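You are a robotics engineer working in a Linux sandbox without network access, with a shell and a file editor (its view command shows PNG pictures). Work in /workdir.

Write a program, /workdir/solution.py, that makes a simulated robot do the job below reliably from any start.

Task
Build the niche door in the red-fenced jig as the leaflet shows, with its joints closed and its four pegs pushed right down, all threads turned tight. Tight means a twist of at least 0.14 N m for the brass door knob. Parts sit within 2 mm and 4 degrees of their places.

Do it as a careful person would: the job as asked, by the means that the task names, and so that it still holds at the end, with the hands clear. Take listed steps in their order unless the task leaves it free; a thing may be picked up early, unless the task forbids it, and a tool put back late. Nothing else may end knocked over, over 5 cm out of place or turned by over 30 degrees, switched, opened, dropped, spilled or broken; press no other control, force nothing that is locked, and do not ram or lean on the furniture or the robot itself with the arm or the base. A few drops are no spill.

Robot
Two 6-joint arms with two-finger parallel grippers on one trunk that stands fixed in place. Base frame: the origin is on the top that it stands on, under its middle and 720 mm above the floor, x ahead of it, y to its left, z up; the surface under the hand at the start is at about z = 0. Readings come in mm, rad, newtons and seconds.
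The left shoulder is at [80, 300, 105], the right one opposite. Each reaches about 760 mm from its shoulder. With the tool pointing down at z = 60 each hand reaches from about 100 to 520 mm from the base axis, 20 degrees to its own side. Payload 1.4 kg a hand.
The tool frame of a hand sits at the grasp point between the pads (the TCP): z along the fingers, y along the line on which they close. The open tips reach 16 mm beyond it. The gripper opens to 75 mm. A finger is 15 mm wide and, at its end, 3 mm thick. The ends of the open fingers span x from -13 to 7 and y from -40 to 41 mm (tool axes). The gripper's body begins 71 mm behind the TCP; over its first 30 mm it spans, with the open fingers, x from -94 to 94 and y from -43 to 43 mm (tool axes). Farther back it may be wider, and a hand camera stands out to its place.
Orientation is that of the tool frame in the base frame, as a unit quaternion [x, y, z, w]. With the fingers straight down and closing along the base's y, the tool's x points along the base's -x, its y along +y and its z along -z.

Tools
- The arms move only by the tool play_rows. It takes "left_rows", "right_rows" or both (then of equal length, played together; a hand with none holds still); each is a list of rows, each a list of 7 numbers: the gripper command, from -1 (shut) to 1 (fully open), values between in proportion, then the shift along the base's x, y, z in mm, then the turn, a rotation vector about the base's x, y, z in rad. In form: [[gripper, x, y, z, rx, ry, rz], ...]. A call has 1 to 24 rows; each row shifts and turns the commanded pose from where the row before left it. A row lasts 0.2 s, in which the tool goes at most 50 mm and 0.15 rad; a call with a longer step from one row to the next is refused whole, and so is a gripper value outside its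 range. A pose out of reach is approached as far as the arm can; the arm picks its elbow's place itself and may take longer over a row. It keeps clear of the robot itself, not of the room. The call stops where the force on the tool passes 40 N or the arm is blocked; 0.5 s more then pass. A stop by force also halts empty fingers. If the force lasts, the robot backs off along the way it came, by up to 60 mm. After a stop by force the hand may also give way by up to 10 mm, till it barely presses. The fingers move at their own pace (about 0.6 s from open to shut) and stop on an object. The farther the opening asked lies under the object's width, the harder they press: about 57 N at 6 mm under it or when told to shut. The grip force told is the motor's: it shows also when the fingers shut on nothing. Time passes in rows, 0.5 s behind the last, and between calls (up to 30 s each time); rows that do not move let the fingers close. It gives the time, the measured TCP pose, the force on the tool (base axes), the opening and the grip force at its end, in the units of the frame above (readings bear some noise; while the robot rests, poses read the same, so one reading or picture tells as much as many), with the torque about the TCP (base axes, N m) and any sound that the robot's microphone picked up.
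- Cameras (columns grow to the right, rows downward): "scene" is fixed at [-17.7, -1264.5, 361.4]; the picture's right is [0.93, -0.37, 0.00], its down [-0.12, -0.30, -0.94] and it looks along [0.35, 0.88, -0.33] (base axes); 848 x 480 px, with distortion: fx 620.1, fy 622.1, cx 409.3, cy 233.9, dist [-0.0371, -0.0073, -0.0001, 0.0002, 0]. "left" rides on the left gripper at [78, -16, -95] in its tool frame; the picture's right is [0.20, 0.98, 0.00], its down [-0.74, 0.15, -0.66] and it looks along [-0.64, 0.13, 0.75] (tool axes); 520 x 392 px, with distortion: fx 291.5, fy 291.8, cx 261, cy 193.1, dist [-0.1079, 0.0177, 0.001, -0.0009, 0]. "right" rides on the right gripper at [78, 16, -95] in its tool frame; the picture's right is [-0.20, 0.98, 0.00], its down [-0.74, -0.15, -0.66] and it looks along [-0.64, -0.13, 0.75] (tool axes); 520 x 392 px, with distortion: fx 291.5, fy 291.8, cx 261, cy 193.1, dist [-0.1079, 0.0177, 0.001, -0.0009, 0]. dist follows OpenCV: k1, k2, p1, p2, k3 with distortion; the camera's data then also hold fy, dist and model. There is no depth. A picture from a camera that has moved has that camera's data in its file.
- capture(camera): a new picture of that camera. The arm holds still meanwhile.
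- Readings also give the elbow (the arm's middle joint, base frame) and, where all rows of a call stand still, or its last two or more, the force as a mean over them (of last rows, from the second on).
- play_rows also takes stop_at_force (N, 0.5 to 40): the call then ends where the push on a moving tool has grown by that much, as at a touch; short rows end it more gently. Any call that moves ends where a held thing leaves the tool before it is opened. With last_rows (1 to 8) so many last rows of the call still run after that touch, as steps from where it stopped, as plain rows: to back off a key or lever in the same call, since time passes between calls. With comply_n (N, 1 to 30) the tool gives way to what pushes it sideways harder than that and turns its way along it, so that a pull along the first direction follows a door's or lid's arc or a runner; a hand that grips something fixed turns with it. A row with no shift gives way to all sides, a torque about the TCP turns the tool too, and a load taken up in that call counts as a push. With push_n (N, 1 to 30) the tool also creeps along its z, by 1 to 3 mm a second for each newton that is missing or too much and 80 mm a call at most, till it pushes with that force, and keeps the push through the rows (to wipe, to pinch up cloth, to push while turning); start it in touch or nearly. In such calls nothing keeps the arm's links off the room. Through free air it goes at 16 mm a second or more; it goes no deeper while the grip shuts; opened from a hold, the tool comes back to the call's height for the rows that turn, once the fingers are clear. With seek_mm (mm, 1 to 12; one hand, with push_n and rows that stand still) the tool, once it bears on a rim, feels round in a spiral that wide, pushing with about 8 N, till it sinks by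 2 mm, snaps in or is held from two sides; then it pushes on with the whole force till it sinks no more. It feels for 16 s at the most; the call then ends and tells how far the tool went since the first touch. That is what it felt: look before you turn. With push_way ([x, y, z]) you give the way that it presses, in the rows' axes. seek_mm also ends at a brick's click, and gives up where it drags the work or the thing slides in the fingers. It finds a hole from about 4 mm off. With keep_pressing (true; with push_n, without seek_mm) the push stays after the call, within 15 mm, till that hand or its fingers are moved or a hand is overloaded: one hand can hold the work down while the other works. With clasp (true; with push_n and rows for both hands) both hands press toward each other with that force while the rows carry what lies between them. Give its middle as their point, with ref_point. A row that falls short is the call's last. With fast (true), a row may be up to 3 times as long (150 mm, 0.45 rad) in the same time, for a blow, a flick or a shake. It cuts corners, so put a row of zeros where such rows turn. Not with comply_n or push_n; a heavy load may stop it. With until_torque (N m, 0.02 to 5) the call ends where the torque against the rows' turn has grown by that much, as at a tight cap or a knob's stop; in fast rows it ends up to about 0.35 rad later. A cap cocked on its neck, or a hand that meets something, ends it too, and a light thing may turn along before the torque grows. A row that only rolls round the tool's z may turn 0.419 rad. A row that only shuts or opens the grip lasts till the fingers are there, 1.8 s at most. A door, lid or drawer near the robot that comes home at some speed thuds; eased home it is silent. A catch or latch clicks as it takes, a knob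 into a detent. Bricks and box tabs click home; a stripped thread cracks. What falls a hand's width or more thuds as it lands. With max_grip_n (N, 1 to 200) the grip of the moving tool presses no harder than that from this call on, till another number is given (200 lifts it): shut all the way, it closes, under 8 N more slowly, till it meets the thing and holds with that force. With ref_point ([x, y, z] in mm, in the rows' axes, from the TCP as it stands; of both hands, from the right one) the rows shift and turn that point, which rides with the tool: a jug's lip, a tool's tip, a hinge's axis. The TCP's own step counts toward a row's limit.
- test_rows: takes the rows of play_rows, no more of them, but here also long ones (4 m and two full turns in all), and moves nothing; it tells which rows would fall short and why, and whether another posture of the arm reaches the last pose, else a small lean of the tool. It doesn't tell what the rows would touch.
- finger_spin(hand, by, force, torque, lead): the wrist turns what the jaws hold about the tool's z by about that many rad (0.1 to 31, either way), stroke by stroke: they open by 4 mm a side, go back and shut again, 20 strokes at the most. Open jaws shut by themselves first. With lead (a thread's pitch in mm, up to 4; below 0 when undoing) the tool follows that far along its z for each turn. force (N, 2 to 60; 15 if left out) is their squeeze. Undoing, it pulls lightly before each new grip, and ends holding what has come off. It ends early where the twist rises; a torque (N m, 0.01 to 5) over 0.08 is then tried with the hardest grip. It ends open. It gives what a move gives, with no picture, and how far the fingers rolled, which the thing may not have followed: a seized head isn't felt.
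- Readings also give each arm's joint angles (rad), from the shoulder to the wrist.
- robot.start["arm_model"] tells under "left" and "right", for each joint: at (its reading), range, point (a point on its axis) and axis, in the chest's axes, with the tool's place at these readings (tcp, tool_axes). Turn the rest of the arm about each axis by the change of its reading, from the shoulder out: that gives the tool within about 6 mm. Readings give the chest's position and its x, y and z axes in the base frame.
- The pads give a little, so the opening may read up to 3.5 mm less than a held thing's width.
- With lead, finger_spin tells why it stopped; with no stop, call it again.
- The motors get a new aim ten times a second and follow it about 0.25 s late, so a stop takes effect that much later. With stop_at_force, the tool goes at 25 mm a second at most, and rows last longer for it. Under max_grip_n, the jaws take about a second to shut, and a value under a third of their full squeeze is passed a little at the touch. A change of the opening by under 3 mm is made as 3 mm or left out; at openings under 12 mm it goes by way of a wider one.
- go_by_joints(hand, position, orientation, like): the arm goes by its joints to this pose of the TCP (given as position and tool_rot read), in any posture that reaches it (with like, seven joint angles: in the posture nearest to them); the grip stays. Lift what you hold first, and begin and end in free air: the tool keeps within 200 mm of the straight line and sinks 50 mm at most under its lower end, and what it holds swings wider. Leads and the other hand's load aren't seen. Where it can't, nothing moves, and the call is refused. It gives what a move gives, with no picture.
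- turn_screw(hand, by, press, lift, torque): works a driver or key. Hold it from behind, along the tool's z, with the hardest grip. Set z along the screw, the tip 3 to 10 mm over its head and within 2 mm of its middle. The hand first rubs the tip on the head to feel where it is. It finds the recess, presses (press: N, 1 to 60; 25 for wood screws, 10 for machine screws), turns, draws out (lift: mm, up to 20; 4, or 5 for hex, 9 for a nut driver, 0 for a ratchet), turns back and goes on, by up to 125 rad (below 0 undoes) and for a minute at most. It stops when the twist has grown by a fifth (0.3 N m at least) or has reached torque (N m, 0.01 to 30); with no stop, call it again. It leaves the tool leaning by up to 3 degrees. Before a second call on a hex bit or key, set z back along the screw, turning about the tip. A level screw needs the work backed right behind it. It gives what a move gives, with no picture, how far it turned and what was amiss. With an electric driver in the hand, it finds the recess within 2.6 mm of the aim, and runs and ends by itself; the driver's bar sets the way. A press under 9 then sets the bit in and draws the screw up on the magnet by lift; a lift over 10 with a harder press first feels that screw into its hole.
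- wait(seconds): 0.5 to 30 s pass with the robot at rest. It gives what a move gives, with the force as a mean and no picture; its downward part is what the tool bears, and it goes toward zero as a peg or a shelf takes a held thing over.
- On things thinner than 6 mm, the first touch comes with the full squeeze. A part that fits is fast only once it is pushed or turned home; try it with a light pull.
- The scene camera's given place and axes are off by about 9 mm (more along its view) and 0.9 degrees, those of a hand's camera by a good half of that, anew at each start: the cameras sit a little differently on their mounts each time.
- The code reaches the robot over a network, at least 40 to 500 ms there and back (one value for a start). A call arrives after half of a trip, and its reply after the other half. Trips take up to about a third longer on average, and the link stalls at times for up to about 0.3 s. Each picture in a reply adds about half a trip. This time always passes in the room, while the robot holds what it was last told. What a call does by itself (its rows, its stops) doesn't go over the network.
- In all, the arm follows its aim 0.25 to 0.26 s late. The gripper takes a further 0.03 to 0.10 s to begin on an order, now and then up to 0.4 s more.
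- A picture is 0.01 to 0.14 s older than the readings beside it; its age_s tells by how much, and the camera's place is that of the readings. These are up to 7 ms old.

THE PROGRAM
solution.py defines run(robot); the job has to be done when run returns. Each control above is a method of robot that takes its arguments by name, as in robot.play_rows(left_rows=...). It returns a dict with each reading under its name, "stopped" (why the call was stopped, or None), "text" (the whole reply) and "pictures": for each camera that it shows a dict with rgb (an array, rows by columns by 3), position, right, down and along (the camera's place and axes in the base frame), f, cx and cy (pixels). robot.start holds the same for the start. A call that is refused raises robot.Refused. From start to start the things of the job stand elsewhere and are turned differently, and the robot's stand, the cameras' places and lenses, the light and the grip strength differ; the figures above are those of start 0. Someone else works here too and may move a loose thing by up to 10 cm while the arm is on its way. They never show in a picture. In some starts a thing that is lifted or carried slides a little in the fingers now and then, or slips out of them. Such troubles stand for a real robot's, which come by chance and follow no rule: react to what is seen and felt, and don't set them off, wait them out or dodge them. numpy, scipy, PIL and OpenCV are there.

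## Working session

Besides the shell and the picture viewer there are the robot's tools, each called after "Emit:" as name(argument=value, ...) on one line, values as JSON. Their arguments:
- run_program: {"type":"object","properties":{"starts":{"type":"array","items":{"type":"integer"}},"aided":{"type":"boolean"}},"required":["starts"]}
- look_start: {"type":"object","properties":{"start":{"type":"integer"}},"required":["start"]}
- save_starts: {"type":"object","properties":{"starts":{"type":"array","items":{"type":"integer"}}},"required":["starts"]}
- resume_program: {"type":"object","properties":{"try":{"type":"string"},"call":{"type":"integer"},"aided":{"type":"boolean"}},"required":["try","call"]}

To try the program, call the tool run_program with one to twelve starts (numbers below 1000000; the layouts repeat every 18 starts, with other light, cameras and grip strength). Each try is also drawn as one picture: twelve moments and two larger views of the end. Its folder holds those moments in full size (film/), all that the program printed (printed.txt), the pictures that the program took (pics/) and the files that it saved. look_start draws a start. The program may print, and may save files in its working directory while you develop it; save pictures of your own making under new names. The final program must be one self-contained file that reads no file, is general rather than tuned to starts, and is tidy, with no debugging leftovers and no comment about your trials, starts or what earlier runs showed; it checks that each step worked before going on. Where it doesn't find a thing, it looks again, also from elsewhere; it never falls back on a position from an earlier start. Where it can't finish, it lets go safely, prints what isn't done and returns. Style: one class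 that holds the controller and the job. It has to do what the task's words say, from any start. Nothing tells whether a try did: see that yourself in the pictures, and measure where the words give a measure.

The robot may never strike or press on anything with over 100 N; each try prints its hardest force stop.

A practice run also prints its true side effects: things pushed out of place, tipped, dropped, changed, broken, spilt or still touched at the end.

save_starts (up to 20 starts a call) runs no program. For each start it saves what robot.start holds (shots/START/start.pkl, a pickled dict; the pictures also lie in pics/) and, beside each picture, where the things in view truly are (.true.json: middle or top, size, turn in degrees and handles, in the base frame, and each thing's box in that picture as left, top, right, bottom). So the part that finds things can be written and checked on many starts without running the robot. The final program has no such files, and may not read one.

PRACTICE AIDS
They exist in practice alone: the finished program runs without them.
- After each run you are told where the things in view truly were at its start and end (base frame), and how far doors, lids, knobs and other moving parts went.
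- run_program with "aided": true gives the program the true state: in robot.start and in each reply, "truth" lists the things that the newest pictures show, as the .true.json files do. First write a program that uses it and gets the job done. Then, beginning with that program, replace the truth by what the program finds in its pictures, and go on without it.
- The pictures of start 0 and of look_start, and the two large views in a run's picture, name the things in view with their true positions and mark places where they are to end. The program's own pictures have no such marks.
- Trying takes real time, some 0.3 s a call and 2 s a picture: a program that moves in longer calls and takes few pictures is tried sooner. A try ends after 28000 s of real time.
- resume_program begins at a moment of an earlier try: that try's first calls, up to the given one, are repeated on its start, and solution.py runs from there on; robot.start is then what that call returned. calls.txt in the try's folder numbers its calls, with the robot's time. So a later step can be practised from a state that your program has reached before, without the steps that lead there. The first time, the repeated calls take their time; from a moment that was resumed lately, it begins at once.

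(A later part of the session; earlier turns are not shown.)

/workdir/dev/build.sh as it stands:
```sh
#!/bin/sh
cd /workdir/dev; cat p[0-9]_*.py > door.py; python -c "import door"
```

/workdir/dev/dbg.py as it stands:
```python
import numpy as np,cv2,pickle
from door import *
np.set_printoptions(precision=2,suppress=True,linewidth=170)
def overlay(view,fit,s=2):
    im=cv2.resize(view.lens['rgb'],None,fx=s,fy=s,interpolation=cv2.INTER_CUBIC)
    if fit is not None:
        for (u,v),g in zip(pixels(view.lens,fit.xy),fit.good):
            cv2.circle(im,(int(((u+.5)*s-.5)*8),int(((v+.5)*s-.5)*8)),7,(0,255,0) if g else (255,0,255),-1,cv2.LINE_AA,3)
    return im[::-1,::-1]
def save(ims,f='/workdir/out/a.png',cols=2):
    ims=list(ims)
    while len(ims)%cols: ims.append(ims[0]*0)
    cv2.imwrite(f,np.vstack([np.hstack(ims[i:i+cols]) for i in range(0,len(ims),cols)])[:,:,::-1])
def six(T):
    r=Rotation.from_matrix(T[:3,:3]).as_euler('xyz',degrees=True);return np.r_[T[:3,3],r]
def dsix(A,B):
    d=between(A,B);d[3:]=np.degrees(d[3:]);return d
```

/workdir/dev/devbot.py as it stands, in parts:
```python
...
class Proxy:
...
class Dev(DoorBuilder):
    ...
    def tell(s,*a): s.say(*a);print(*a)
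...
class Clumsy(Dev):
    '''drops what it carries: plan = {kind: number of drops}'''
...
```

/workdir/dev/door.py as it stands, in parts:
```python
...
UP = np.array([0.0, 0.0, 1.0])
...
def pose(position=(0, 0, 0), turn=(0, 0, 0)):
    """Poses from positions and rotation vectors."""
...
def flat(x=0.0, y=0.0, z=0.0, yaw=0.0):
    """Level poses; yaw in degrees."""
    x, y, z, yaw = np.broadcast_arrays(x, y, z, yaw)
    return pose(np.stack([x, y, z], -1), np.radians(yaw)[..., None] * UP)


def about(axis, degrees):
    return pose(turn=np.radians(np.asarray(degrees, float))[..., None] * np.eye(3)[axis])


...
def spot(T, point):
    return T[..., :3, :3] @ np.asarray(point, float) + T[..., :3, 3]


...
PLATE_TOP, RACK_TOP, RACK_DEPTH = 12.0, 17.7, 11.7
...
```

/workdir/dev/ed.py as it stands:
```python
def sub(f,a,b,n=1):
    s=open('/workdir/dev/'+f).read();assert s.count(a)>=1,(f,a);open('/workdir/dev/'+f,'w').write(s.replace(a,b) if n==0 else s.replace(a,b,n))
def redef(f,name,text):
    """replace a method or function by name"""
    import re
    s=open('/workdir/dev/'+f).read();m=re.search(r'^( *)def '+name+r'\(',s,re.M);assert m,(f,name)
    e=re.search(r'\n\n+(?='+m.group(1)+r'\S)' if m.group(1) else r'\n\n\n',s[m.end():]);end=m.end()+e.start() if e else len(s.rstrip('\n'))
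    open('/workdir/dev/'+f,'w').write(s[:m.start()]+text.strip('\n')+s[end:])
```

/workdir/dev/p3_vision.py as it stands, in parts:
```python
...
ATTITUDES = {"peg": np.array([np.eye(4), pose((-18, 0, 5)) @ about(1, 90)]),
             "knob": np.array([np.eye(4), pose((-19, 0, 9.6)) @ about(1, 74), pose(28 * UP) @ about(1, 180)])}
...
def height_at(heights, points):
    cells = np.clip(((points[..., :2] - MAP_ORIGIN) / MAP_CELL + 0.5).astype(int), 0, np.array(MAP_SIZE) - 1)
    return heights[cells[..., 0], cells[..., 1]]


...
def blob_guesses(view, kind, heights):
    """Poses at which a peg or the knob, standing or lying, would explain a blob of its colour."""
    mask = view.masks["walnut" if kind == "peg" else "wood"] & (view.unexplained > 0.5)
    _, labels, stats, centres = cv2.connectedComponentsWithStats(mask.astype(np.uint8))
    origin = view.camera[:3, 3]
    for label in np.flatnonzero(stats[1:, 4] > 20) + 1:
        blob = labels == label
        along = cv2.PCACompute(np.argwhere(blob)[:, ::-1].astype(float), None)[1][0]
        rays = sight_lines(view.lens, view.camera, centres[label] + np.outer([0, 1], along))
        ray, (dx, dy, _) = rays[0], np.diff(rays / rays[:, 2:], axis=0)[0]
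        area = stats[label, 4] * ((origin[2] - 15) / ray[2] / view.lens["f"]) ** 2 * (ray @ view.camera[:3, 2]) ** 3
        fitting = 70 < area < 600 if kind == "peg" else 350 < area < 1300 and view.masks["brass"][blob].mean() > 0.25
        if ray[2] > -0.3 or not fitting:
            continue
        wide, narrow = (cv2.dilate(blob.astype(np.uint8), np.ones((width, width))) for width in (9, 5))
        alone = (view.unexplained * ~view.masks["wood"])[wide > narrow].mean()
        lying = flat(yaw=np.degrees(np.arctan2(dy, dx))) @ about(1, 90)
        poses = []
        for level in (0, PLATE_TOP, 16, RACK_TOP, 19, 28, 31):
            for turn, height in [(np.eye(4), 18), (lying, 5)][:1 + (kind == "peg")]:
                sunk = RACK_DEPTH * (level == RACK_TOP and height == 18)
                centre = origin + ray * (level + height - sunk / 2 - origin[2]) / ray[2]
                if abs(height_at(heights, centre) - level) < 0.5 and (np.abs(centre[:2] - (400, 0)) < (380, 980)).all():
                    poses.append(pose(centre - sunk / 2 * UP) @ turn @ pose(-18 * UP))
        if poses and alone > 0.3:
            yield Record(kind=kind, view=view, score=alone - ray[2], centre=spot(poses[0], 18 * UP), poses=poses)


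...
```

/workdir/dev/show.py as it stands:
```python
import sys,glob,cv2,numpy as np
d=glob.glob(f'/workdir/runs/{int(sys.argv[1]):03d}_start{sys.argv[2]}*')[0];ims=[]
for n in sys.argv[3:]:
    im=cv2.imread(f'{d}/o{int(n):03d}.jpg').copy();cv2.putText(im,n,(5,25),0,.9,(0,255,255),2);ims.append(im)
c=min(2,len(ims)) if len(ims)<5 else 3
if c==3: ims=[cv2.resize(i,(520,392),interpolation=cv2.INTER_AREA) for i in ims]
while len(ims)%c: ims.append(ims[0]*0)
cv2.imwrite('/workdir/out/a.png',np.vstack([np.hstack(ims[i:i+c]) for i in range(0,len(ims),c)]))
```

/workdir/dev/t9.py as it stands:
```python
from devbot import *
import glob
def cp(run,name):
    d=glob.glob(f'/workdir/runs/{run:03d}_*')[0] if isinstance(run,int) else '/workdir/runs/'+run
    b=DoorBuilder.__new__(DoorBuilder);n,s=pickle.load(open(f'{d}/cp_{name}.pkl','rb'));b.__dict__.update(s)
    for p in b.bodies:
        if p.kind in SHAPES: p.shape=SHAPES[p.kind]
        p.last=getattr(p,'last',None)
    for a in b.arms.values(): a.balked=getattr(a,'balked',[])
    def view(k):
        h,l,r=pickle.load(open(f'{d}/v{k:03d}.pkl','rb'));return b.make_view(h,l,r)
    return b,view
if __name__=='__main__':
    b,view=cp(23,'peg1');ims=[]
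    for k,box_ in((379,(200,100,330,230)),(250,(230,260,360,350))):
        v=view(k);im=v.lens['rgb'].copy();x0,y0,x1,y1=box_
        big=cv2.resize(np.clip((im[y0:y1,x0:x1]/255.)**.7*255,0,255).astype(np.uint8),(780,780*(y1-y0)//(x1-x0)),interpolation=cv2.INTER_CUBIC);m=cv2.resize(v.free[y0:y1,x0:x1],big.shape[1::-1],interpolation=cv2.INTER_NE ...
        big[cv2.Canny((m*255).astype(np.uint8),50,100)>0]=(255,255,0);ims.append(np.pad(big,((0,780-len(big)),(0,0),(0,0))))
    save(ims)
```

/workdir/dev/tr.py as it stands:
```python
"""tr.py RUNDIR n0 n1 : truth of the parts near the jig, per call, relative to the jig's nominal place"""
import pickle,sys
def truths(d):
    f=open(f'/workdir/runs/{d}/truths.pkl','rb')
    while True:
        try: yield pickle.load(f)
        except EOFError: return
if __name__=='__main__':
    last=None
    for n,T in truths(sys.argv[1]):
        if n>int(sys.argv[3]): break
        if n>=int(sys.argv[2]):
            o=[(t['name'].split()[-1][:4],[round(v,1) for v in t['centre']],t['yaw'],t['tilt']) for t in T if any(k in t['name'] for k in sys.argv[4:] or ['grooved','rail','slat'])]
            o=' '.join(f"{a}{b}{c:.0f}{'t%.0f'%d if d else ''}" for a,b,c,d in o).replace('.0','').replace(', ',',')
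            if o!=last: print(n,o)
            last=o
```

```bash
cd /workdir; ls runs | tail -3; python dev/lt.py 033_start49 533 560 studded peg | cut -c1-150 | grep -v "^weak" | head -50
```

```text
032_start49
032_start51
033_start49
#533 l n1 F[-0.5 -0.7 0.7] w7.9  T: stil[341,38,27]-90 peg[236,43,56]97t2 peg[444,44,32]-114 peg[442,227,32]124 peg[236,227,32]115
#534 l n1 F[1.3 -0.6 0.3] w7.9  T: peg[235,45,52]97t1
#535 l n1 F[-0.5 0.6 -0.5] w7.9  T: peg[234,44,53]97t2
#536 l n1 F[-0.2 0.6 1.1] w7.9  T: peg[234,43,53]97t1
#537 l n2 F[-0.4 0.1 0.3] w7.9  T: peg[235,43,50]97t1
lean [0. 0. 14.5] [0 0 0] 0.0 [0.4 -0.2 16.6 0.1 -0.1 0.1]
#538 l n2 F[-0.5 0.6 0.5] w7.9  T: peg[235,44,49]97t1
lean [0.4 -0.2 16.6] [0. 0. -2.5] 0.0 [0.1 0.3 14.5 0.2 0.3 0.2]
#539 l n1 F[0.4 -0.6 1.4] w7.9  T: peg[235,44,48]97t1
lean [0.1 0.3 14.5] [0. 0. -2.5] 0.0 [0.6 0.5 14.1 0.2 0.2 0.3]
#540 l n3 F[0.9 -0.8 1.4] w7.9  T: peg[236,45,47]97t2
lean [0.5 1.1 14.1] [0.6 1.4 -2.5] 0.0 [2.1 2.2 13. 0.3 -0.4 0.5]
#541 l n7 F[0.1 0.5 0.8] w7.9  T: stil[340,36,27]-89 peg[236,41,45]98t1 peg[444,44,32]-113
lean [-0.5 -1.1 14.1] [-0.6 -1.4 -2.5] 0.0 [0.3 -2.3 10.7 0. 0.3 0.5]
#542 l n4 F[0.3 0.2 4.8] w7.9  T: peg[236,41,43]97t2
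lean [0.3 -2.3 7.7] [0. 0. -2.5] 0.0 [1.3 -1.8 8.9 0.1 -0.3 0.1]
#543 l n5 F[-0.5 1.6 9.9] w7.9
lean [1.3 -1.8 0.] [0 0 -5] 0.0 [1.6 -1.5 8.2 -0. -0.3 0.1]
#544 l n7 F[2.1 -3.4 0.8] w7.9  T: stil[340,38,27]-90 peg[236,45,40]98t2 peg[443,44,32]-114
lean [1.6 -0.5 8.2] [0. 3. -2.] 0.0 [1.6 2.8 5.6 1.1 -0.1 0.5]
#545 l n3 F[-1.3 -3.7 0.6] w7.9  T: peg[236,45,37]98t1
lean [2.6 3.8 5.6] [1.5 3. -2.] 0.0 [2.4 3.2 3.3 0.4 -0.1 0.7]
#546 l n9 F[0.2 -0.7 7.] w7.9  T: peg[236,45,32]98t1
lean [2.4 3.2 0.] [0 0 -10] 0.0 [1.7 2.7 -2.8 0. 0.6 0.5]
depth [1.7 2.7 -2.8 0. 0. 0.]
#547 l n5 F[0.3 0.3 2.2] w7.9
lean [1.7 2.7 -2.8] [0 0 -1] 0.0 [1.6 1.4 -1.8 -0.1 0.1 0.4]
#548 l n1 F[-0.4 -0.3 0.] w7.9  T: peg[236,44,32]98t1
#549 l n1 {max_grip_n: 200} F[0.3 0.4 1.1] w24.0  T: peg[237,44,32]98
#550 l n3 F[0.8 -1. -0.6] w24.0
#551 look l dtool [-0.18 -0.31 -0.16 0.03 0.15 0.02] [(jig,357,0.98),(groo,128,0.98),(stud,147,0.95),(leaf,34,0.76),(rail,106,0.99),(rail,39,0.64),(sl
#552 l n13 F[0.2 -1.1 -0.1] w0.0
#553 look l dtool [0.35 -0.33 0.1 0.06 0.02 -0.19] [(jig,253,1.0),(groo,112,1.0),(stud,191,0.89),(knob,39,1.0),(leaf,88,0.98),(rail,40,1.0),(rail,71,0
#554 l n24 F[-0.4 -0.9 0.] w0.0
#555 l n11 F[-0.3 -0.2 0.] w0.0
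#556 r n24 F[-1.4 -0.2 -1.2] w0.0
#557 r n21 F[0. -0.6 -0.1] w0.0
#558 look r dtool [0.14 -0.41 0.06 0.06 0.01 0.07] [(jig,243,1.0),(groo,89,0.99),(leaf,31,1.0),(rail,38,1.0),(rail,49,1.0),(slat,66,0.98),(slat,281,0.
peg [0.1 0. -0.5 -0. -0. 0.7]
checkpoint knob call 558
plan knob [400.64 -204.04 0.05 -0.64] right cost 5.3 goal None rest [260. -40.69 12. 0.] take [-0. 0. 24.8 0. -0. 0.] 0.2 s
#559 r n18 F[0.2 0. 1.1] w50.4
#560 look r dtool [-0.48 -0.12 -0.2 -0.08 0.09 0.06] [(jig,55,0.73),(knob,36,0.89),(leaf,19,0.79)]
```

```bash
cd /workdir
cat > solution.py <<'EOF'
import sys
sys.path.insert(0,'/workdir/dev')
from devbot import *
def run(robot):
    Clumsy.drops={'peg':2,'knob':1};Proxy.budget=1900
    b=Clumsy(robot)
    try: b.run()
    except Exception: b.tell(traceback.format_exc()[-600:])
EOF
```

```text
(no output)
```

Emit:
run_program(starts=[45,42,39,53], aided=true)

```text
start 45: the program ran to its end; ended at 1560 s after 864 calls; force stops 0; side effects: none; picture: runs/034_start45/film.png
truly, at the start (base frame, mm): studded door stile middle [356.0, -128.0, 15.0], turned -94.0 degrees; door rail middle [236.0, -248.0, 10.0], turned 9.0 degrees; door rail middle [567.0, -257.0, 10.0], turned 80.0 degrees; beadboard slat middle [254.0, 328.0, 8.0], turned -91.0 degrees; beadboard slat middle [273.0, 413.0, 8.0], turned -81.0 degrees; beadboard slat middle [315.0, 600.0, 8.0], turned 52.0 degrees; walnut peg middle [294.0, 499.0, 18.0], turned -31.0 degrees; walnut peg middle [508.0, 364.0, 18.0], turned -159.0 degrees; walnut peg middle [411.0, 335.0, 18.0], turned -30.0 degrees; walnut peg middle [421.0, 293.0, 18.0], turned -137.0 degrees; brass door knob middle [367.0, -353.0, 14.0], turned -111.0 degrees; grooved door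 stile middle [340.0, 233.0, 22.0], turned -90.0 degrees; leaflet middle [610.0, 119.0, 133.0], turned -91.0 degrees
truly, at the end (base frame, mm): studded door stile middle [340.0, 38.0, 27.0], turned -90.0 degrees; door rail middle [237.0, 136.0, 22.0], turned -90.0 degrees; door rail middle [442.0, 136.0, 22.0], turned 90.0 degrees; beadboard slat middle [340.0, 88.0, 20.0], turned -90.0 degrees; beadboard slat middle [339.0, 138.0, 20.0], turned -90.0 degrees; beadboard slat middle [339.0, 188.0, 20.0], turned -90.0 degrees; walnut peg middle [443.0, 226.0, 32.0], turned 75.0 degrees; walnut peg middle [443.0, 45.0, 32.0], turned 166.0 degrees; walnut peg middle [236.0, 45.0, 32.0], turned -73.0 degrees; walnut peg middle [235.0, 226.0, 32.0], turned 147.0 degrees; brass door knob middle [340.0, 38.0, 45.0], turned -72.0 degrees; grooved door stile middle [339.0, 233.0, 22.0], turned -90.0 degrees
search slat [263. 411.   0.]
found [188. 399.   0.  -0.   0.  10.]
Trying again: DROP peg w0.0 [421.0, 293.0, 18.0] yaw -137.0 tilt 0.
search peg [401. 304.  49.]
found [ 332.  386.    5.  170.   90. -147.]
Trying again: the rows must be a list of 1 to 24 entries.
/workdir/dev/door.py:1305: UserWarning: Gimbal lock detected. Setting third angle to zero since it is not possible to uniquely determine all angles.
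  plan = self.plan(parts, goals, upright)
Trying again: DROP knob w0.0 [380.0, -157.0, 13.0] yaw -47.0 tilt 71.
search knob [ 358. -143.   50.]
found [ 362. -169.   10.    0.   74.   51.]
tight [ 0.19  0.27 -0.08  0.18  0.31  0.52] idle 0.04 strokes 9
The door is built.

start 42: the program ran to its end; ended at 1542 s after 917 calls; force stops 0; side effects: none; picture: runs/034_start42/film.png
truly, at the start (base frame, mm): studded door stile middle [450.0, -155.0, 15.0], turned -89.0 degrees; door rail middle [237.0, -245.0, 10.0], turned 2.0 degrees; door rail middle [322.0, -412.0, 10.0], turned 111.0 degrees; beadboard slat middle [439.0, 553.0, 8.0], turned -165.0 degrees; beadboard slat middle [279.0, 308.0, 8.0], turned -112.0 degrees; beadboard slat middle [255.0, 529.0, 8.0], turned 20.0 degrees; walnut peg middle [489.0, 349.0, 18.0], turned -150.0 degrees; walnut peg middle [492.0, 391.0, 18.0], turned 131.0 degrees; walnut peg middle [440.0, 345.0, 24.0], turned -90.0 degrees; walnut peg middle [395.0, 243.0, 18.0], turned -17.0 degrees; brass door knob middle [385.0, -240.0, 14.0], turned -127.0 degrees; grooved door stile middle [340.0, 183.0, 22.0], turned -90.0 degrees; leaflet middle [630.0, 184.0, 133.0], turned -94.0 degrees
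truly, at the end (base frame, mm): studded door stile middle [340.0, -12.0, 27.0], turned -90.0 degrees; door rail middle [237.0, 86.0, 22.0], turned -90.0 degrees; door rail middle [442.0, 86.0, 22.0], turned 90.0 degrees; beadboard slat middle [340.0, 38.0, 20.0], turned -90.0 degrees; beadboard slat middle [340.0, 88.0, 20.0], turned -90.0 degrees; beadboard slat middle [340.0, 138.0, 20.0], turned -90.0 degrees; walnut peg middle [237.0, 177.0, 32.0], turned 68.0 degrees; walnut peg middle [236.0, -5.0, 32.0], turned -157.0 degrees; walnut peg middle [444.0, 176.0, 32.0], turned 45.0 degrees; walnut peg middle [443.0, -5.0, 32.0], turned 46.0 degrees; brass door knob middle [340.0, -12.0, 45.0], turned 6.0 degrees; grooved door stile middle [340.0, 183.0, 22.0], turned -90.0 degrees
Trying again: the right arm was stopped: it lost its load.
search rail [439.  39.  26.]
found [438.  38.  12.   0.  -0.  89.]
Trying again: the right arm was stopped: stopped in row 4 (right hand): the held thing left the tool; the commanded pose is now the measured one.
search rail [ 234. -247.  104.]
found [ 236. -246.   -0.   -0.    0.    1.]
search slat [437. 549.  -0.]
found [522. 600.   0.  -0.   0. -78.]
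studded stile [ 2.6 -0.   0.1 -0.  -0.   0. ]
Trying again: DROP peg w0.0 [424.0, 203.0, 49.0] yaw 12.0 tilt 0.
search peg [430. 187.  51.]
found [ 420.  200.   31.    0.    0. -106.]
Trying again: the rows must be a list of 1 to 24 entries.
Trying again: the rows must be a list of 1 to 24 entries.
tight [0.13 0.38 0.01 0.18 0.32 0.56] idle 0.04 strokes 9
The door is built.

start 39: the program ran to its end; ended at 3638 s after 1527 calls; force stops 0; side effects: none; picture: runs/034_start39/film.png
truly, at the start (base frame, mm): studded door stile middle [276.0, -418.0, 15.0], turned -93.0 degrees; door rail middle [354.0, -502.0, 10.0], turned -2.0 degrees; door rail middle [224.0, -613.0, 10.0], turned -4.0 degrees; beadboard slat middle [237.0, 65.0, 8.0], turned -95.0 degrees; beadboard slat middle [212.0, 207.0, 8.0], turned 137.0 degrees; beadboard slat middle [436.0, 256.0, 8.0], turned 103.0 degrees; walnut peg middle [465.0, 179.0, 18.0], turned 77.0 degrees; walnut peg middle [379.0, 152.0, 18.0], turned -87.0 degrees; walnut peg middle [411.0, 107.0, 18.0], turned -24.0 degrees; walnut peg middle [512.0, 51.0, 18.0], turned 135.0 degrees; brass door knob middle [407.0, -649.0, 14.0], turned -68.0 degrees; grooved door stile middle [340.0, -67.0, 22.0], turned -90.0 degrees
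truly, at the end (base frame, mm): studded door stile middle [338.0, -263.0, 27.0], turned -90.0 degrees; door rail middle [442.0, -166.0, 22.0], turned 90.0 degrees; door rail middle [237.0, -165.0, 22.0], turned -90.0 degrees; beadboard slat middle [340.0, -112.0, 20.0], turned -90.0 degrees; beadboard slat middle [339.0, -162.0, 20.0], turned -90.0 degrees; beadboard slat middle [339.0, -212.0, 20.0], turned -90.0 degrees; walnut peg middle [443.0, -74.0, 32.0], turned 22.0 degrees; walnut peg middle [442.0, -256.0, 32.0], turned -165.0 degrees; walnut peg middle [236.0, -73.0, 32.0], turned 58.0 degrees; brass door knob middle [406.0, -507.0, 13.0], turned -31.0 degrees
Trying again: DROP peg w0.0 [512.0, 51.0, 18.0] yaw 135.0 tilt 0.
search peg [442. -76.  50.]
found [ 388.  107.    5.    2.   90. -165.]
Trying again: DROP peg w0.0 [377.0, 64.0, 5.0] yaw -80.0 tilt 90.
search peg [438.  11.  52.]
found [ 398.   67.    5.   -7.   90. -177.]
search peg [ 237. -254.   14.]
found [ 236. -255.   13.   -0.    0.    0.]
search knob [ 406. -650.   -0.]
found [ 363. -735.    0.   -0.   -0. -137.]
Trying again: DROP knob w0.0 [407.0, -507.0, 13.0] yaw -34.0 tilt 72.
search knob [ 351. -337.   33.]
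Trying again: the knob shows nowhere.
search knob [ 351. -337.   33.]
Trying again: the knob shows nowhere.
search knob [ 351. -337.   33.]
Trying again: the knob shows nowhere.
search knob [ 351. -337.   33.]
Trying again: the knob shows nowhere.
search knob [ 351. -337.   33.]
Trying again: the knob shows nowhere.
Giving up: the step 'knob' keeps failing.
Not done: knob, door against the back fence.

start 53: the program ran to its end; ended at 1508 s after 751 calls; force stops 0; side effects: none; picture: runs/034_start53/film.png
truly, at the start (base frame, mm): studded door stile middle [337.0, -498.0, 15.0], turned -96.0 degrees; door rail middle [267.0, -588.0, 10.0], turned -3.0 degrees; door rail middle [375.0, -773.0, 10.0], turned -80.0 degrees; beadboard slat middle [199.0, -74.0, 8.0], turned -76.0 degrees; beadboard slat middle [261.0, 37.0, 8.0], turned 90.0 degrees; beadboard slat middle [273.0, 160.0, 8.0], turned 122.0 degrees; walnut peg middle [484.0, 88.0, 5.0], turned -87.0 degrees; walnut peg middle [378.0, -5.0, 18.0], turned 108.0 degrees; walnut peg middle [358.0, -56.0, 18.0], turned 17.0 degrees; walnut peg middle [313.0, -68.0, 18.0], turned 69.0 degrees; brass door knob middle [507.0, -429.0, 14.0], turned 47.0 degrees; grooved door stile middle [340.0, -167.0, 22.0], turned -90.0 degrees; leaflet middle [650.0, -234.0, 133.0], turned -90.0 degrees
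truly, at the end (base frame, mm): studded door stile middle [338.0, -363.0, 27.0], turned -90.0 degrees; door rail middle [441.0, -266.0, 22.0], turned 90.0 degrees; door rail middle [237.0, -265.0, 22.0], turned -90.0 degrees; beadboard slat middle [339.0, -212.0, 20.0], turned -90.0 degrees; beadboard slat middle [339.0, -262.0, 20.0], turned -90.0 degrees; beadboard slat middle [339.0, -312.0, 20.0], turned -90.0 degrees; walnut peg middle [442.0, -357.0, 32.0], turned 10.0 degrees; walnut peg middle [443.0, -174.0, 32.0], turned -133.0 degrees; walnut peg middle [235.0, -174.0, 32.0], turned 62.0 degrees; walnut peg middle [372.0, -104.0, 5.0], turned -88.0 degrees; brass door knob middle [507.0, -429.0, 14.0], turned 47.0 degrees; grooved door stile middle [339.0, -167.0, 22.0], turned -90.0 degrees
hold rail True [-0.3 -0.1  4.6 -0.  -1.1  0.3]
apart rail 1 [ 1.5 -6.  -0.2 -0.   0.   0.6]
Trying again: the left arm was stopped: stopped in row 6 (left hand): the held thing left the tool; the commanded pose is now the measured one.
search slat [267. 146.  50.]
found [ 272.  152.    0.   -0.    0. -153.]
search slat [272. 152.   0.]
found [ 287.  220.    0.   -0.    0. -152.]
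Trying again: DROP peg w0.0 [361.0, -83.0, 5.0] yaw 0.0 tilt 90.
search peg [ 362. -124.   52.]
found [ 358. -105.    5.  180.   90.  -91.]
Trying again: DROP peg w0.0 [372.0, -104.0, 5.0] yaw -88.0 tilt 90.
search peg [ 368. -105.   52.]
found [ 388.  -77.    5. -176.   90.  115.]
search peg [ 358. -105.    5.]
found [ 351. -108.    5.  178.   90. -180.]
search peg [ 232. -177.   14.]
found [ 231. -176.   14.   -0.    0.    2.]
/workdir/dev/door.py:1305: UserWarning: Gimbal lock detected. Setting third angle to zero since it is not possible to uniquely determine all angles.
  plan = self.plan(parts, goals, upright)
search peg [ 351. -108.    5.]
found [ 351. -108.    5.  179.   90. -179.]
Trying again: no peg could be taken.
search peg [ 351. -108.    5.]
found [ 351. -108.    5.  180.   90. -179.]
Trying again: no peg could be taken.
search peg [ 351. -108.    5.]
found [ 387. -107.    5.    3.   90. -175.]
Trying again: no peg could be taken.
search peg [ 387. -107.    5.]
found [ 351. -108.    5. -179.   90. -178.]
Trying again: no peg could be taken.
search peg [ 351. -108.    5.]
found [ 386. -107.    5.   -3.   90.  178.]
Trying again: no peg could be taken.
search peg [ 386. -107.    5.]
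found [ 351. -108.    5. -180.   90. -179.]
Trying again: no peg could be taken.
Giving up: the step 'peg 4' keeps failing.
Not done: peg 4, knob, door against the back fence.
```

```bash
cd /workdir
grep -n "ATTITUDES" dev/p3_vision.py | head -3; sed -n 172,190p dev/p3_vision.py; cat dev/t23.py; grep -n "checkpoint" runs/034_start39/log.txt | tail -8; grep -n "checkpoint" runs/034_start53/log.txt | tail -12
```

```text
186:ATTITUDES = {"peg": np.array([np.eye(4), pose((-18, 0, 5)) @ about(1, 90)]),
302:    attitudes = ATTITUDES.get(kind, np.eye(4)[None])
MAP_ORIGIN, MAP_CELL, MAP_SIZE = np.array([-150.0, -1100.0]), 2.0, (525, 1100)
CELL, UNSEEN = 4.0, -99.0
GROUND = np.stack(np.meshgrid(np.arange(20, 780, CELL), np.arange(-1020, 1020, CELL), indexing="ij"), -1)
# Things as seen from above, in layers: a colour, the heights at which it shows, and its outline as boxes.
FOOTPRINTS = {
    "jig": [("wood", (19, 29), [(-125, 125, -22.5, 22.5)]),
            ("red", (18,), [(-142, 142, 23, 44), (-146, -122, -157, 23), (122, 146, -157, 23)])],
    "leaflet": [("white", (5,), [(0, 14, -210, 210)])],
    "studded stile": [("wood", (5, 17), [(-125, 125, -22.5, 22.5)])],
    "rail": [("wood", (7, 14), [(-75, 75, -22.5, 22.5), (-107, 107, -15.5, 15.5)])],
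    "slat": [("wood", (5, 14), [(-83, 83, -27, 27)])],
}
BOARDS, ROUND = ("studded stile", "rail", "slat"), ("peg", "knob")
# The ways in which a part can rest on level ground: upright, on its side, on its head.
ATTITUDES = {"peg": np.array([np.eye(4), pose((-18, 0, 5)) @ about(1, 90)]),
             "knob": np.array([np.eye(4), pose((-19, 0, 9.6)) @ about(1, 74), pose(28 * UP) @ about(1, 180)])}


def balanced(rgb):
"""t23.py RUN CP lastxyzyaw views...: offline search for the held (lost) part"""
from t9 import *
b,view=cp(sys.argv[1],sys.argv[2]);p=next(p for p in b.known() if p.holder)
p.last=b.where(p);print('last',six(p.last));p.T=p.holder=None
b.debug_guess=lambda g,t:print('  guess',g.kind,round(g.score,2),g.centre.round(),len(g.poses),'->',six(t.T).round(1),np.round(t.support))
w=b.weigh
def weigh(kind,T,o,ws):
    r=w(kind,T,o,ws)
    if os.environ.get("V"): print("     ",six(T).round(),"->",six(r.T).round(1),np.round(r.support),len(ws))
    return r
b.weigh=weigh
t=time.time();b.examine([view(int(k)) for k in sys.argv[3:]]);print(p.T is not None and six(p.T),time.time()-t)
888:checkpoint peg3 call 546
942:checkpoint peg4 call 589
1032:checkpoint knob call 640
1075:checkpoint knob_1 call 657
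1421:checkpoint knob_2 call 829
1758:checkpoint knob_3 call 1002
2122:checkpoint knob_4 call 1175
2490:checkpoint knob_5 call 1351
757:checkpoint studdedstile call 424
852:checkpoint peg1 call 483
867:checkpoint peg1_1 call 495
909:checkpoint peg1_2 call 518
1001:checkpoint peg2 call 568
1123:checkpoint peg3 call 636
1197:checkpoint peg4 call 695
1221:checkpoint peg4_1 call 704
1243:checkpoint peg4_2 call 713
1269:checkpoint peg4_3 call 722
1304:checkpoint peg4_4 call 731
1328:checkpoint peg4_5 call 740
```

```bash
cd /workdir; grep -n "checkpoint stud\|checkpoint peg1\|^studded stile\|left at\|pushed to" runs/034_start42/log.txt | tail -8; n=$(grep "checkpoint studdedstile_1" runs/034_start42/log.txt | awk '{print $4}'); python dev/lt.py 034_start42 $((n-12)) $((n+16)) studded grooved | cut -c1-210 | grep -v "^weak\|^lean"
```

```text
803:studded stile [ 2.6 -0.   0.1 -0.  -0.   0. ]
804:checkpoint studdedstile_1 call 477
818:pushed to [ 0.9  0.5  0.1  0.  -0.  -0.1]
822:studded stile [ 0.7  0.6  0.1  0.  -0.  -0.1]
823:checkpoint peg1 call 488
840:checkpoint peg1_1 call 502
896:checkpoint peg1_2 call 527
1361:pushed to [-0.8 -0.3  0.   0.  -0.  -0.3]
#465 r n4 F[1.1 0.5 1.] w0.0  T: stil[342,-29,27]-90 stil[339,183,22]-90
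#466 look r dtool [-0.32 0.59 0.25 -0.11 0.08 0.03] [(jig,38,0.97),(stud,125,0.97),(knob,48,0.85),(leaf,21,1.0),(rail,97,0.95),(slat,219,0.82)]
#467 r n3 F[-0.9 -1.5 -1.] w0.0
#468 r n1 F[-0.5 0.4 1.] w0.0
#469 r n5 F[0.3 -0.7 0.8] w0.0  T: stil[342,-20,27]-90
#470 r n2 F[-0.6 -2.5 1.] w0.0  T: stil[342,-12,27]-90
#471 r n3 F[1.9 -2.7 1.5] w0.0
#472 r n6 F[2.8 -7.4 2.7] w0.0  T: stil[341,-12,27]-90
#473 r n11 F[0. -0.8 -0.7] w0.0
#474 r n3 F[1.1 1. -0.2] w0.0
#475 look r dtool [-0.21 0.61 -0.71 -0.04 0.02 0.] [(jig,45,1.0),(stud,133,0.92),(knob,51,0.84),(leaf,23,1.0),(rail,90,0.95),(slat,231,0.96),(slat,86,0.97)]
pushed to [1.3 0.2 0.1 0. -0. -0.2]
#476 r n20 F[0.4 0.1 0.6] w0.0
#477 look r dtool [0.46 -0.1 0.18 0.02 -0.09 -0.01] [(jig,252,0.81),(groo,173,0.98),(stud,142,0.9),(leaf,89,0.99),(rail,114,0.68),(rail,68,0.99),(slat,281,0.89),(slat,226,0.99),(slat,281,0.99),(peg,25,0.8),(peg
studded stile [2.6 -0. 0.1 -0. -0. 0.]
checkpoint studdedstile_1 call 477
#478 r n20 F[1.4 1.2 1.5] w0.0
#479 look r dtool [-0.58 0.64 0.12 -0.04 0.04 0.13] [(jig,44,0.95),(stud,123,0.86),(knob,45,0.84),(leaf,20,1.0),(rail,83,0.92),(slat,241,0.97),(slat,39,0.85)]
#480 r n3 F[0. 0.9 0.] w0.0
#481 r n3 F[-1. -1. -0.7] w0.0
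#482 r n3 F[1.9 -3.8 1.6] w0.0
#483 r n6 F[-0.7 -10.1 -0.1] w0.0  T: stil[340,-12,27]-90
#484 r n11 F[0.7 1.4 0.6] w0.0
#485 r n3 F[-1. -0.9 -1.] w0.0
#486 look r dtool [0.15 0.39 -0.09 0.03 -0.04 -0.03] [(jig,46,1.0),(stud,131,0.95),(knob,51,0.84),(leaf,23,1.0),(rail,91,0.68),(slat,233,0.99),(slat,86,0.96)]
pushed to [0.9 0.5 0.1 0. -0. -0.1]
#487 r n20 F[0.3 -0.8 0.5] w0.0
#488 look r dtool [0.89 -0.62 0.33 -0.03 -0.06 -0.17] [(jig,258,0.93),(groo,174,0.98),(stud,138,0.93),(leaf,90,0.98),(rail,57,1.0),(slat,277,0.97),(slat,226,0.98),(slat,282,0.94),(peg,35,0.97),(peg,42,0.98)]
studded stile [0.7 0.6 0.1 0. -0. -0.1]
checkpoint peg1 call 488
plan peg [392.07 239.94 -0.01 6.18] left cost 1.0 goal 6 rest None take [-0. -0. 37.8 0. -0. 35.] 0.1 s
#489 r n24 F[-0.1 0.9 -0.3] w0.0
#490 r n16 F[1.3 -0.2 0.] w0.0
#491 l n24 F[1.9 -0.1 -0.1] w29.8
#492 l n3 F[-0.6 0.2 0.1] w29.8
#493 look l dtool [0.08 0.24 0.34 0.02 0.01 0.02] [(jig,157,0.99),(groo,73,1.0),(leaf,25,1.0),(rail,12,1.0),(slat,18,0.94),(peg,48,0.98),(peg,46,1.0),(peg,20,0.8)]
```

```bash
cd /workdir; cat dev/tr.py; cat > dev/t30.py <<'EOF'
import glob,sys,re,numpy as np
from tr import truths
for d in sorted(glob.glob('/workdir/runs/03[1-9]_*')):
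    try: L=open(d+'/log.txt').read()
    except: continue
    if 'checkpoint end' not in L: continue
    last={};T=list(truths(d.split('/')[-1]))
    n,t=T[-1]
    P=sorted([(x['centre'][1],x['centre'][0]) for x in t if 'peg' in x['name']])
    g=[x['centre'][:2] for x in t if 'grooved' in x['name']];s=[x['centre'][:2] for x in t if 'studded' in x['name']];k=[x['centre'][:2] for x in t if 'knob' in x['name']]
    print(d[-11:],'g',g,'s',s,'k',k,'pegs',[p[1] for p in P],[p[0] for p in P],re.findall(r'pushed to (\[.*\])',L)[-1])
EOF
cd dev; python t30.py
```

```text
"""tr.py RUNDIR n0 n1 : truth of the parts near the jig, per call, relative to the jig's nominal place"""
import pickle,sys
def truths(d):
    f=open(f'/workdir/runs/{d}/truths.pkl','rb')
    while True:
        try: yield pickle.load(f)
        except EOFError: return
if __name__=='__main__':
    last=None
    for n,T in truths(sys.argv[1]):
        if n>int(sys.argv[3]): break
        if n>=int(sys.argv[2]):
            o=[(t['name'].split()[-1][:4],[round(v,1) for v in t['centre']],t['yaw'],t['tilt']) for t in T if any(k in t['name'] for k in sys.argv[4:] or ['grooved','rail','slat'])]
            o=' '.join(f"{a}{b}{c:.0f}{'t%.0f'%d if d else ''}" for a,b,c,d in o).replace('.0','').replace(', ',',')
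            if o!=last: print(n,o)
            last=o
031_start47 g [[340.0, 233.0]] s [[340.0, 38.0]] k [[340.0, 38.0]] pegs [237.0, 444.0, 443.0, 236.0] [45.0, 45.0, 226.0, 227.0] [ 0.9 -1.3  0.  -0.  -0.  -0.1]
031_start50 g [[340.0, -67.0]] s [[339.0, -262.0]] k [[339.0, -262.0]] pegs [236.0, 443.0, 236.0, 443.0] [-255.0, -255.0, -74.0, -74.0] [-1.6 -0.8  0.   0.   0.  -0.3]
031_start52 g [[340.0, 233.0]] s [[340.0, 38.0]] k [[340.0, 38.0]] pegs [236.0, 444.0, 236.0, 443.0] [45.0, 45.0, 226.0, 226.0] [ 1.  -1.2  0.   0.  -0.  -0.1]
032_start37 g [[339.0, -167.0]] s [[339.0, -362.0]] k [[339.0, -362.0]] pegs [236.0, 443.0, 236.0, 443.0] [-355.0, -355.0, -174.0, -174.0] [-0.  -1.   0.   0.  -0.  -0.2]
032_start43 g [[340.0, 233.0]] s [[340.0, 38.0]] k [[340.0, 38.0]] pegs [237.0, 444.0, 236.0, 443.0] [45.0, 45.0, 226.0, 226.0] [ 1.2 -1.3  0.1  0.  -0.  -0.1]
032_start44 g [[340.0, 233.0]] s [[341.0, 38.0]] k [[341.0, 38.0]] pegs [238.0, 444.0, 236.0, 443.0] [44.0, 45.0, 226.0, 226.0] [ 2.4 -1.6  0.1  0.  -0.  -0.1]
032_start46 g [[339.0, -67.0]] s [[339.0, -262.0]] k [[339.0, -262.0]] pegs [236.0, 443.0, 443.0, 236.0] [-255.0, -255.0, -74.0, -73.0] [-1.  -0.8  0.   0.  -0.  -0.4]
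032_start51 g [[340.0, 233.0]] s [[341.0, 38.0]] k [[341.0, 38.0]] pegs [237.0, 444.0, 444.0, 237.0] [45.0, 45.0, 226.0, 227.0] [ 1.2 -1.2  0.  -0.  -0.   0.1]
033_start49 g [[339.0, 233.0]] s [[341.0, 38.0]] k [[341.0, 38.0]] pegs [237.0, 444.0, 443.0, 236.0] [44.0, 45.0, 226.0, 227.0] [ 1.7 -1.2  0.   0.  -0.  -0.1]
034_start42 g [[340.0, 183.0]] s [[340.0, -12.0]] k [[340.0, -12.0]] pegs [236.0, 443.0, 444.0, 237.0] [-5.0, -5.0, 176.0, 177.0] [-0.8 -0.3  0.   0.  -0.  -0.3]
034_start45 g [[339.0, 233.0]] s [[340.0, 38.0]] k [[340.0, 38.0]] pegs [236.0, 443.0, 235.0, 443.0] [45.0, 45.0, 226.0, 226.0] [-0.1 -0.7  0.   0.  -0.   0. ]
```

```bash
cd /workdir/dev; cat > /tmp/e.py <<'EOF'
from ed import *
sub('p3_vision.py','''        lying = flat(yaw=np.degrees(np.arctan2(dy, dx))) @ about(1, 90)
        poses = []
        for level in (0, PLATE_TOP, 16, RACK_TOP, 19, 28, 31):
            for turn, height in [(np.eye(4), 18), (lying, 5)][:1 + (kind == "peg")]:
                sunk = RACK_DEPTH * (level == RACK_TOP and height == 18)
                centre = origin + ray * (level + height - sunk / 2 - origin[2]) / ray[2]
                if abs(height_at(heights, centre) - level) < 0.5 and (np.abs(centre[:2] - (400, 0)) < (380, 980)).all():
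                    poses.append(pose(centre - sunk / 2 * UP) @ turn @ pose(-18 * UP))
''','''        yaws = np.degrees(np.arctan2(dy, dx)) + np.arange(0, 360, 45 if kind == "knob" else 360)
        poses = []
        for level in (0, PLATE_TOP, 16, RACK_TOP, 19, 28, 31):
            for rest in (*ATTITUDES[kind][::2], *flat(yaw=yaws) @ ATTITUDES[kind][1]):
                middle, sunk = spot(rest, 18 * UP), RACK_DEPTH * (level == RACK_TOP and rest[2, 2] > 0.9)
                centre = origin + ray * (level + middle[2] - sunk / 2 - origin[2]) / ray[2]
                if abs(height_at(heights, centre) - level) < 0.5 and (np.abs(centre[:2] - (400, 0)) < (380, 980)).all():
                    poses.append(pose(centre - middle - sunk / 2 * UP) @ rest)
''')
EOF
PYTHONPATH=. python /tmp/e.py && ./build.sh; grep -l "examine" t*.py; head -3 t2[0-9].py | grep -A1 "==>" | grep -v "^--" | cut -c1-150; cat t9.py; grep -n "^#6[5-9][0-9] look\|^search\|^Trying" ../runs/034_start39/log.txt | cut -c1-60 | sed -n 1,40p
```

```text
t20.py
t21.py
t23.py
t3.py
t4.py
t7.py
==> t20.py <==
"""survey quality over saved runs"""
==> t21.py <==
"""cache the state after the survey for orientation tests"""
==> t22.py <==
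"""orientation margins of boards in the survey"""
==> t23.py <==
"""t23.py RUN CP lastxyzyaw views...: offline search for the held (lost) part"""
==> t24.py <==
from t9 import *
==> t25.py <==
from data import *
==> t26.py <==
from data import *
==> t27.py <==
from t9 import *
==> t28.py <==
from t27 import *
==> t29.py <==
from data import *
from devbot import *
import glob
def cp(run,name):
    d=glob.glob(f'/workdir/runs/{run:03d}_*')[0] if isinstance(run,int) else '/workdir/runs/'+run
    b=DoorBuilder.__new__(DoorBuilder);n,s=pickle.load(open(f'{d}/cp_{name}.pkl','rb'));b.__dict__.update(s)
    for p in b.bodies:
        if p.kind in SHAPES: p.shape=SHAPES[p.kind]
        p.last=getattr(p,'last',None)
    for a in b.arms.values(): a.balked=getattr(a,'balked',[])
    def view(k):
        h,l,r=pickle.load(open(f'{d}/v{k:03d}.pkl','rb'));return b.make_view(h,l,r)
    return b,view
if __name__=='__main__':
    b,view=cp(23,'peg1');ims=[]
    for k,box_ in((379,(200,100,330,230)),(250,(230,260,360,350))):
        v=view(k);im=v.lens['rgb'].copy();x0,y0,x1,y1=box_
        big=cv2.resize(np.clip((im[y0:y1,x0:x1]/255.)**.7*255,0,255).astype(np.uint8),(780,780*(y1-y0)//(x1-x0)),interpolation=cv2.INTER_CUBIC);m=cv2.resize(v.free[y0:y1,x0:x1],big.shape[1::-1],interpolation=cv2.INTER_NEAREST)
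        big[cv2.Canny((m*255).astype(np.uint8),50,100)>0]=(255,255,0);ims.append(np.pad(big,((0,780-len(big)),(0,0),(0,0))))
    save(ims)
701:Trying again: DROP peg w0.0 [512.0, 51.0, 18.0] yaw 135.
704:search peg [442. -76.  50.]
757:Trying again: DROP peg w0.0 [377.0, 64.0, 5.0] yaw -80.0
760:search peg [438.  11.  52.]
988:search peg [ 237. -254.   14.]
1039:search knob [ 406. -650.   -0.]
1069:#653 look r dtool [-0.21  0.22 -0.93  0.06  0.02  0.  ]
1074:Trying again: DROP knob w0.0 [407.0, -507.0, 13.0] yaw 
1078:search knob [ 351. -337.   33.]
1081:#663 look r dtool [-0.23 -0.64 -0.13 -0.1   0.05 -0.11]
1083:#661 look r dtool [ 0.52  0.54  0.32  0.01 -0.03 -0.12]
1102:#667 look r dtool [-0.1  -0.29  0.26 -0.04  0.06 -0.11]
1104:#671 look r dtool [-0.24  0.12  0.26  0.   -0.05 -0.06]
1105:#665 look r dtool [-0.16  0.84 -0.16  0.01  0.08  0.19]
1106:#669 look r dtool [-0.26  0.64 -0.11 -0.05 -0.04  0.18]
1145:#686 look r dtool [-0.53  1.25 -0.19 -0.12 -0.11  0.13]
1146:#682 look r dtool [ 0.2  -0.21 -0.37 -0.04  0.01 -0.26]
1147:#684 look r dtool [ 0.31  0.13  0.23 -0.13 -0.04 -0.08]
1149:#693 look r dtool [-0.1   0.23  0.2   0.05 -0.04 -0.13]
1151:#676 look l dtool [ 0.17 -0.19 -0.6  -0.07  0.07  0.03]
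1152:#688 look r dtool [ 0.1   0.12 -0.    0.   -0.    0.12]
1153:#680 look r dtool [-0.01 -0.35 -0.03 -0.06  0.01 -0.05]
1154:#690 look r dtool [0. 0. 0. 0. 0. 0.] NOFIT
1229:#699 look l dtool [0. 0. 0. 0. 0. 0.] NOFIT
1233:#697 look l dtool [0. 0. 0. 0. 0. 0.] NOFIT
1420:Trying again: the knob shows nowhere.
1427:search knob [ 351. -337.   33.]
1757:Trying again: the knob shows nowhere.
1764:search knob [ 351. -337.   33.]
2121:Trying again: the knob shows nowhere.
2128:search knob [ 351. -337.   33.]
2489:Trying again: the knob shows nowhere.
2496:search knob [ 351. -337.   33.]
2829:Trying again: the knob shows nowhere.
```

```bash
cd /workdir/dev; export OMP_NUM_THREADS=1 OPENBLAS_NUM_THREADS=1; ls ../runs/034_start39/v6[5-9]*.pkl | xargs -n1 basename | tr '\n' ' '; python t23.py 034_start39 knob_1 659 661 663 2>&1 | tail -5; python t23.py 034_start39 knob_1 665 667 669 671 2>&1 | tail; cat t20.py
```

```text
v653.pkl v661.pkl v663.pkl v665.pkl v667.pkl v669.pkl v671.pkl v676.pkl v680.pkl v682.pkl v684.pkl v686.pkl v688.pkl v690.pkl v693.pkl v697.pkl v699.pkl                              ~~~~^^^^^^^^
  File "/workdir/dev/t9.py", line 11, in view
    h,l,r=pickle.load(open(f'{d}/v{k:03d}.pkl','rb'));return b.make_view(h,l,r)
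                      ~~~~^^^^^^^^^^^^^^^^^^^^^^^^^^
FileNotFoundError: [Errno 2] No such file or directory: '/workdir/runs/034_start39/v659.pkl'
  File "/workdir/dev/door.py", line 1136, in examine
    self.discover(views, kinds)
    ~~~~~~~~~~~~~^^^^^^^^^^^^^^
  File "/workdir/dev/door.py", line 1101, in discover
    guesses[-1].poses += self.seats(part)
                         ~~~~~~~~~~^^^^^^
  File "/workdir/dev/door.py", line 1087, in seats
    places = [self.door(step.place) @ step.place for step in self.steps if step.parts[0].kind == part.kind]
                                                             ^^^^^^^^^^
AttributeError: 'DoorBuilder' object has no attribute 'steps'
"""survey quality over saved runs"""
from data import *
import time,multiprocessing as mp
from t3 import report
from tr import truths
def job(run):
    t0=time.time()
    if isinstance(run,int):
        b,V,T=offline(run);V=[v for i,v in enumerate(V) if i%17<11]
    else:
        b,V=run_views(run);V=V[:22];s=run.split('start')[-1];T=load(int(s)%18+18)[2]
    G=[];b.debug_guess=lambda g,t:G.append((t.kind[0],round(float(t.share),2),round(t.support),t.n)) if t.support>0 and t.kind in ROUND else None
    b.examine(V);t=time.time()-t0;Q={h:[] for h in HANDS}
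    for v in V:
        b.take_reading(v.hand,v.reading);f=b.fit(v,[b.jig]) if b.jig.T is not None else None
        if f and f.counts[0]>100: Q[v.hand].append((f.support,f.counts[0]))
    print(run,[round(float(np.sum(q,0)[0]/np.sum(q,0)[1]),2) if q else None for q in Q.values()],report(b,T),str(G).replace(' ','').replace("'",''),'%.0fs'%t,flush=True)
if __name__=='__main__':
    S=[int(a) if a.isdigit() else a for a in sys.argv[1:]] or ['028_start12','028_start1','028_start14','028_start17']+list(range(18,36))
    mp.Pool(2).map(job,S,1)
```

```bash
cd /workdir/dev; export OMP_NUM_THREADS=1 OPENBLAS_NUM_THREADS=1; sed -i 's/    def view(k):/    b.steps=b.leaflet_steps()\n    def view(k):/' t9.py; python t23.py 034_start39 knob_1 661 663 2>&1 | tail -5; python t23.py 034_start39 knob_1 665 667 669 671 2>&1 | tail -5;  python t23.py 034_start39 knob_1 676 680 682 684 686 688 690 693 2>&1 | tail -5; cd ..; python dev/show.py 34 39 661 663 665 667 669 671
```

```text
last [ 351.45 -336.86   32.8     0.15   -0.77   -0.13]
  guess knob 9 [ 236. -244.   45.] 20 -> [ 227.  -254.8   41.     0.    74.    57.1] -inf
  guess knob 1.55 [ 402. -505.   18.] 10 -> [ 404.  -493.     9.6   -0.    74.   -83.7] 19.0
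[ 404.66 -493.03    9.6    -0.     74.    -84.25] 5.9308021068573
last [ 351.45 -336.86   32.8     0.15   -0.77   -0.13]
  guess knob 9 [ 154. -239.   13.] 20 -> [ 154.6 -238.5   28.  -180.     0.  -103. ] -inf
  guess knob 1.67 [ 404. -504.   18.] 10 -> [ 404.  -494.7    9.6    0.    74.   -82.2] 77.0
[ 404.04 -493.66    9.58    0.     74.    -82.84] 9.729042530059814
last [ 351.45 -336.86   32.8     0.15   -0.77   -0.13]
  guess knob 9 [ 350. -338.   28.] 20 -> [ 351.2 -337.8   12.     0.     0.    55.1] -inf
  guess knob 1.75 [ 403. -507.   18.] 10 -> [ 403.3 -493.8    9.6   -0.    74.   -82. ] 63.0
[ 404.   -493.26    9.6    -0.     74.    -82.1 ] 12.771062850952148
```

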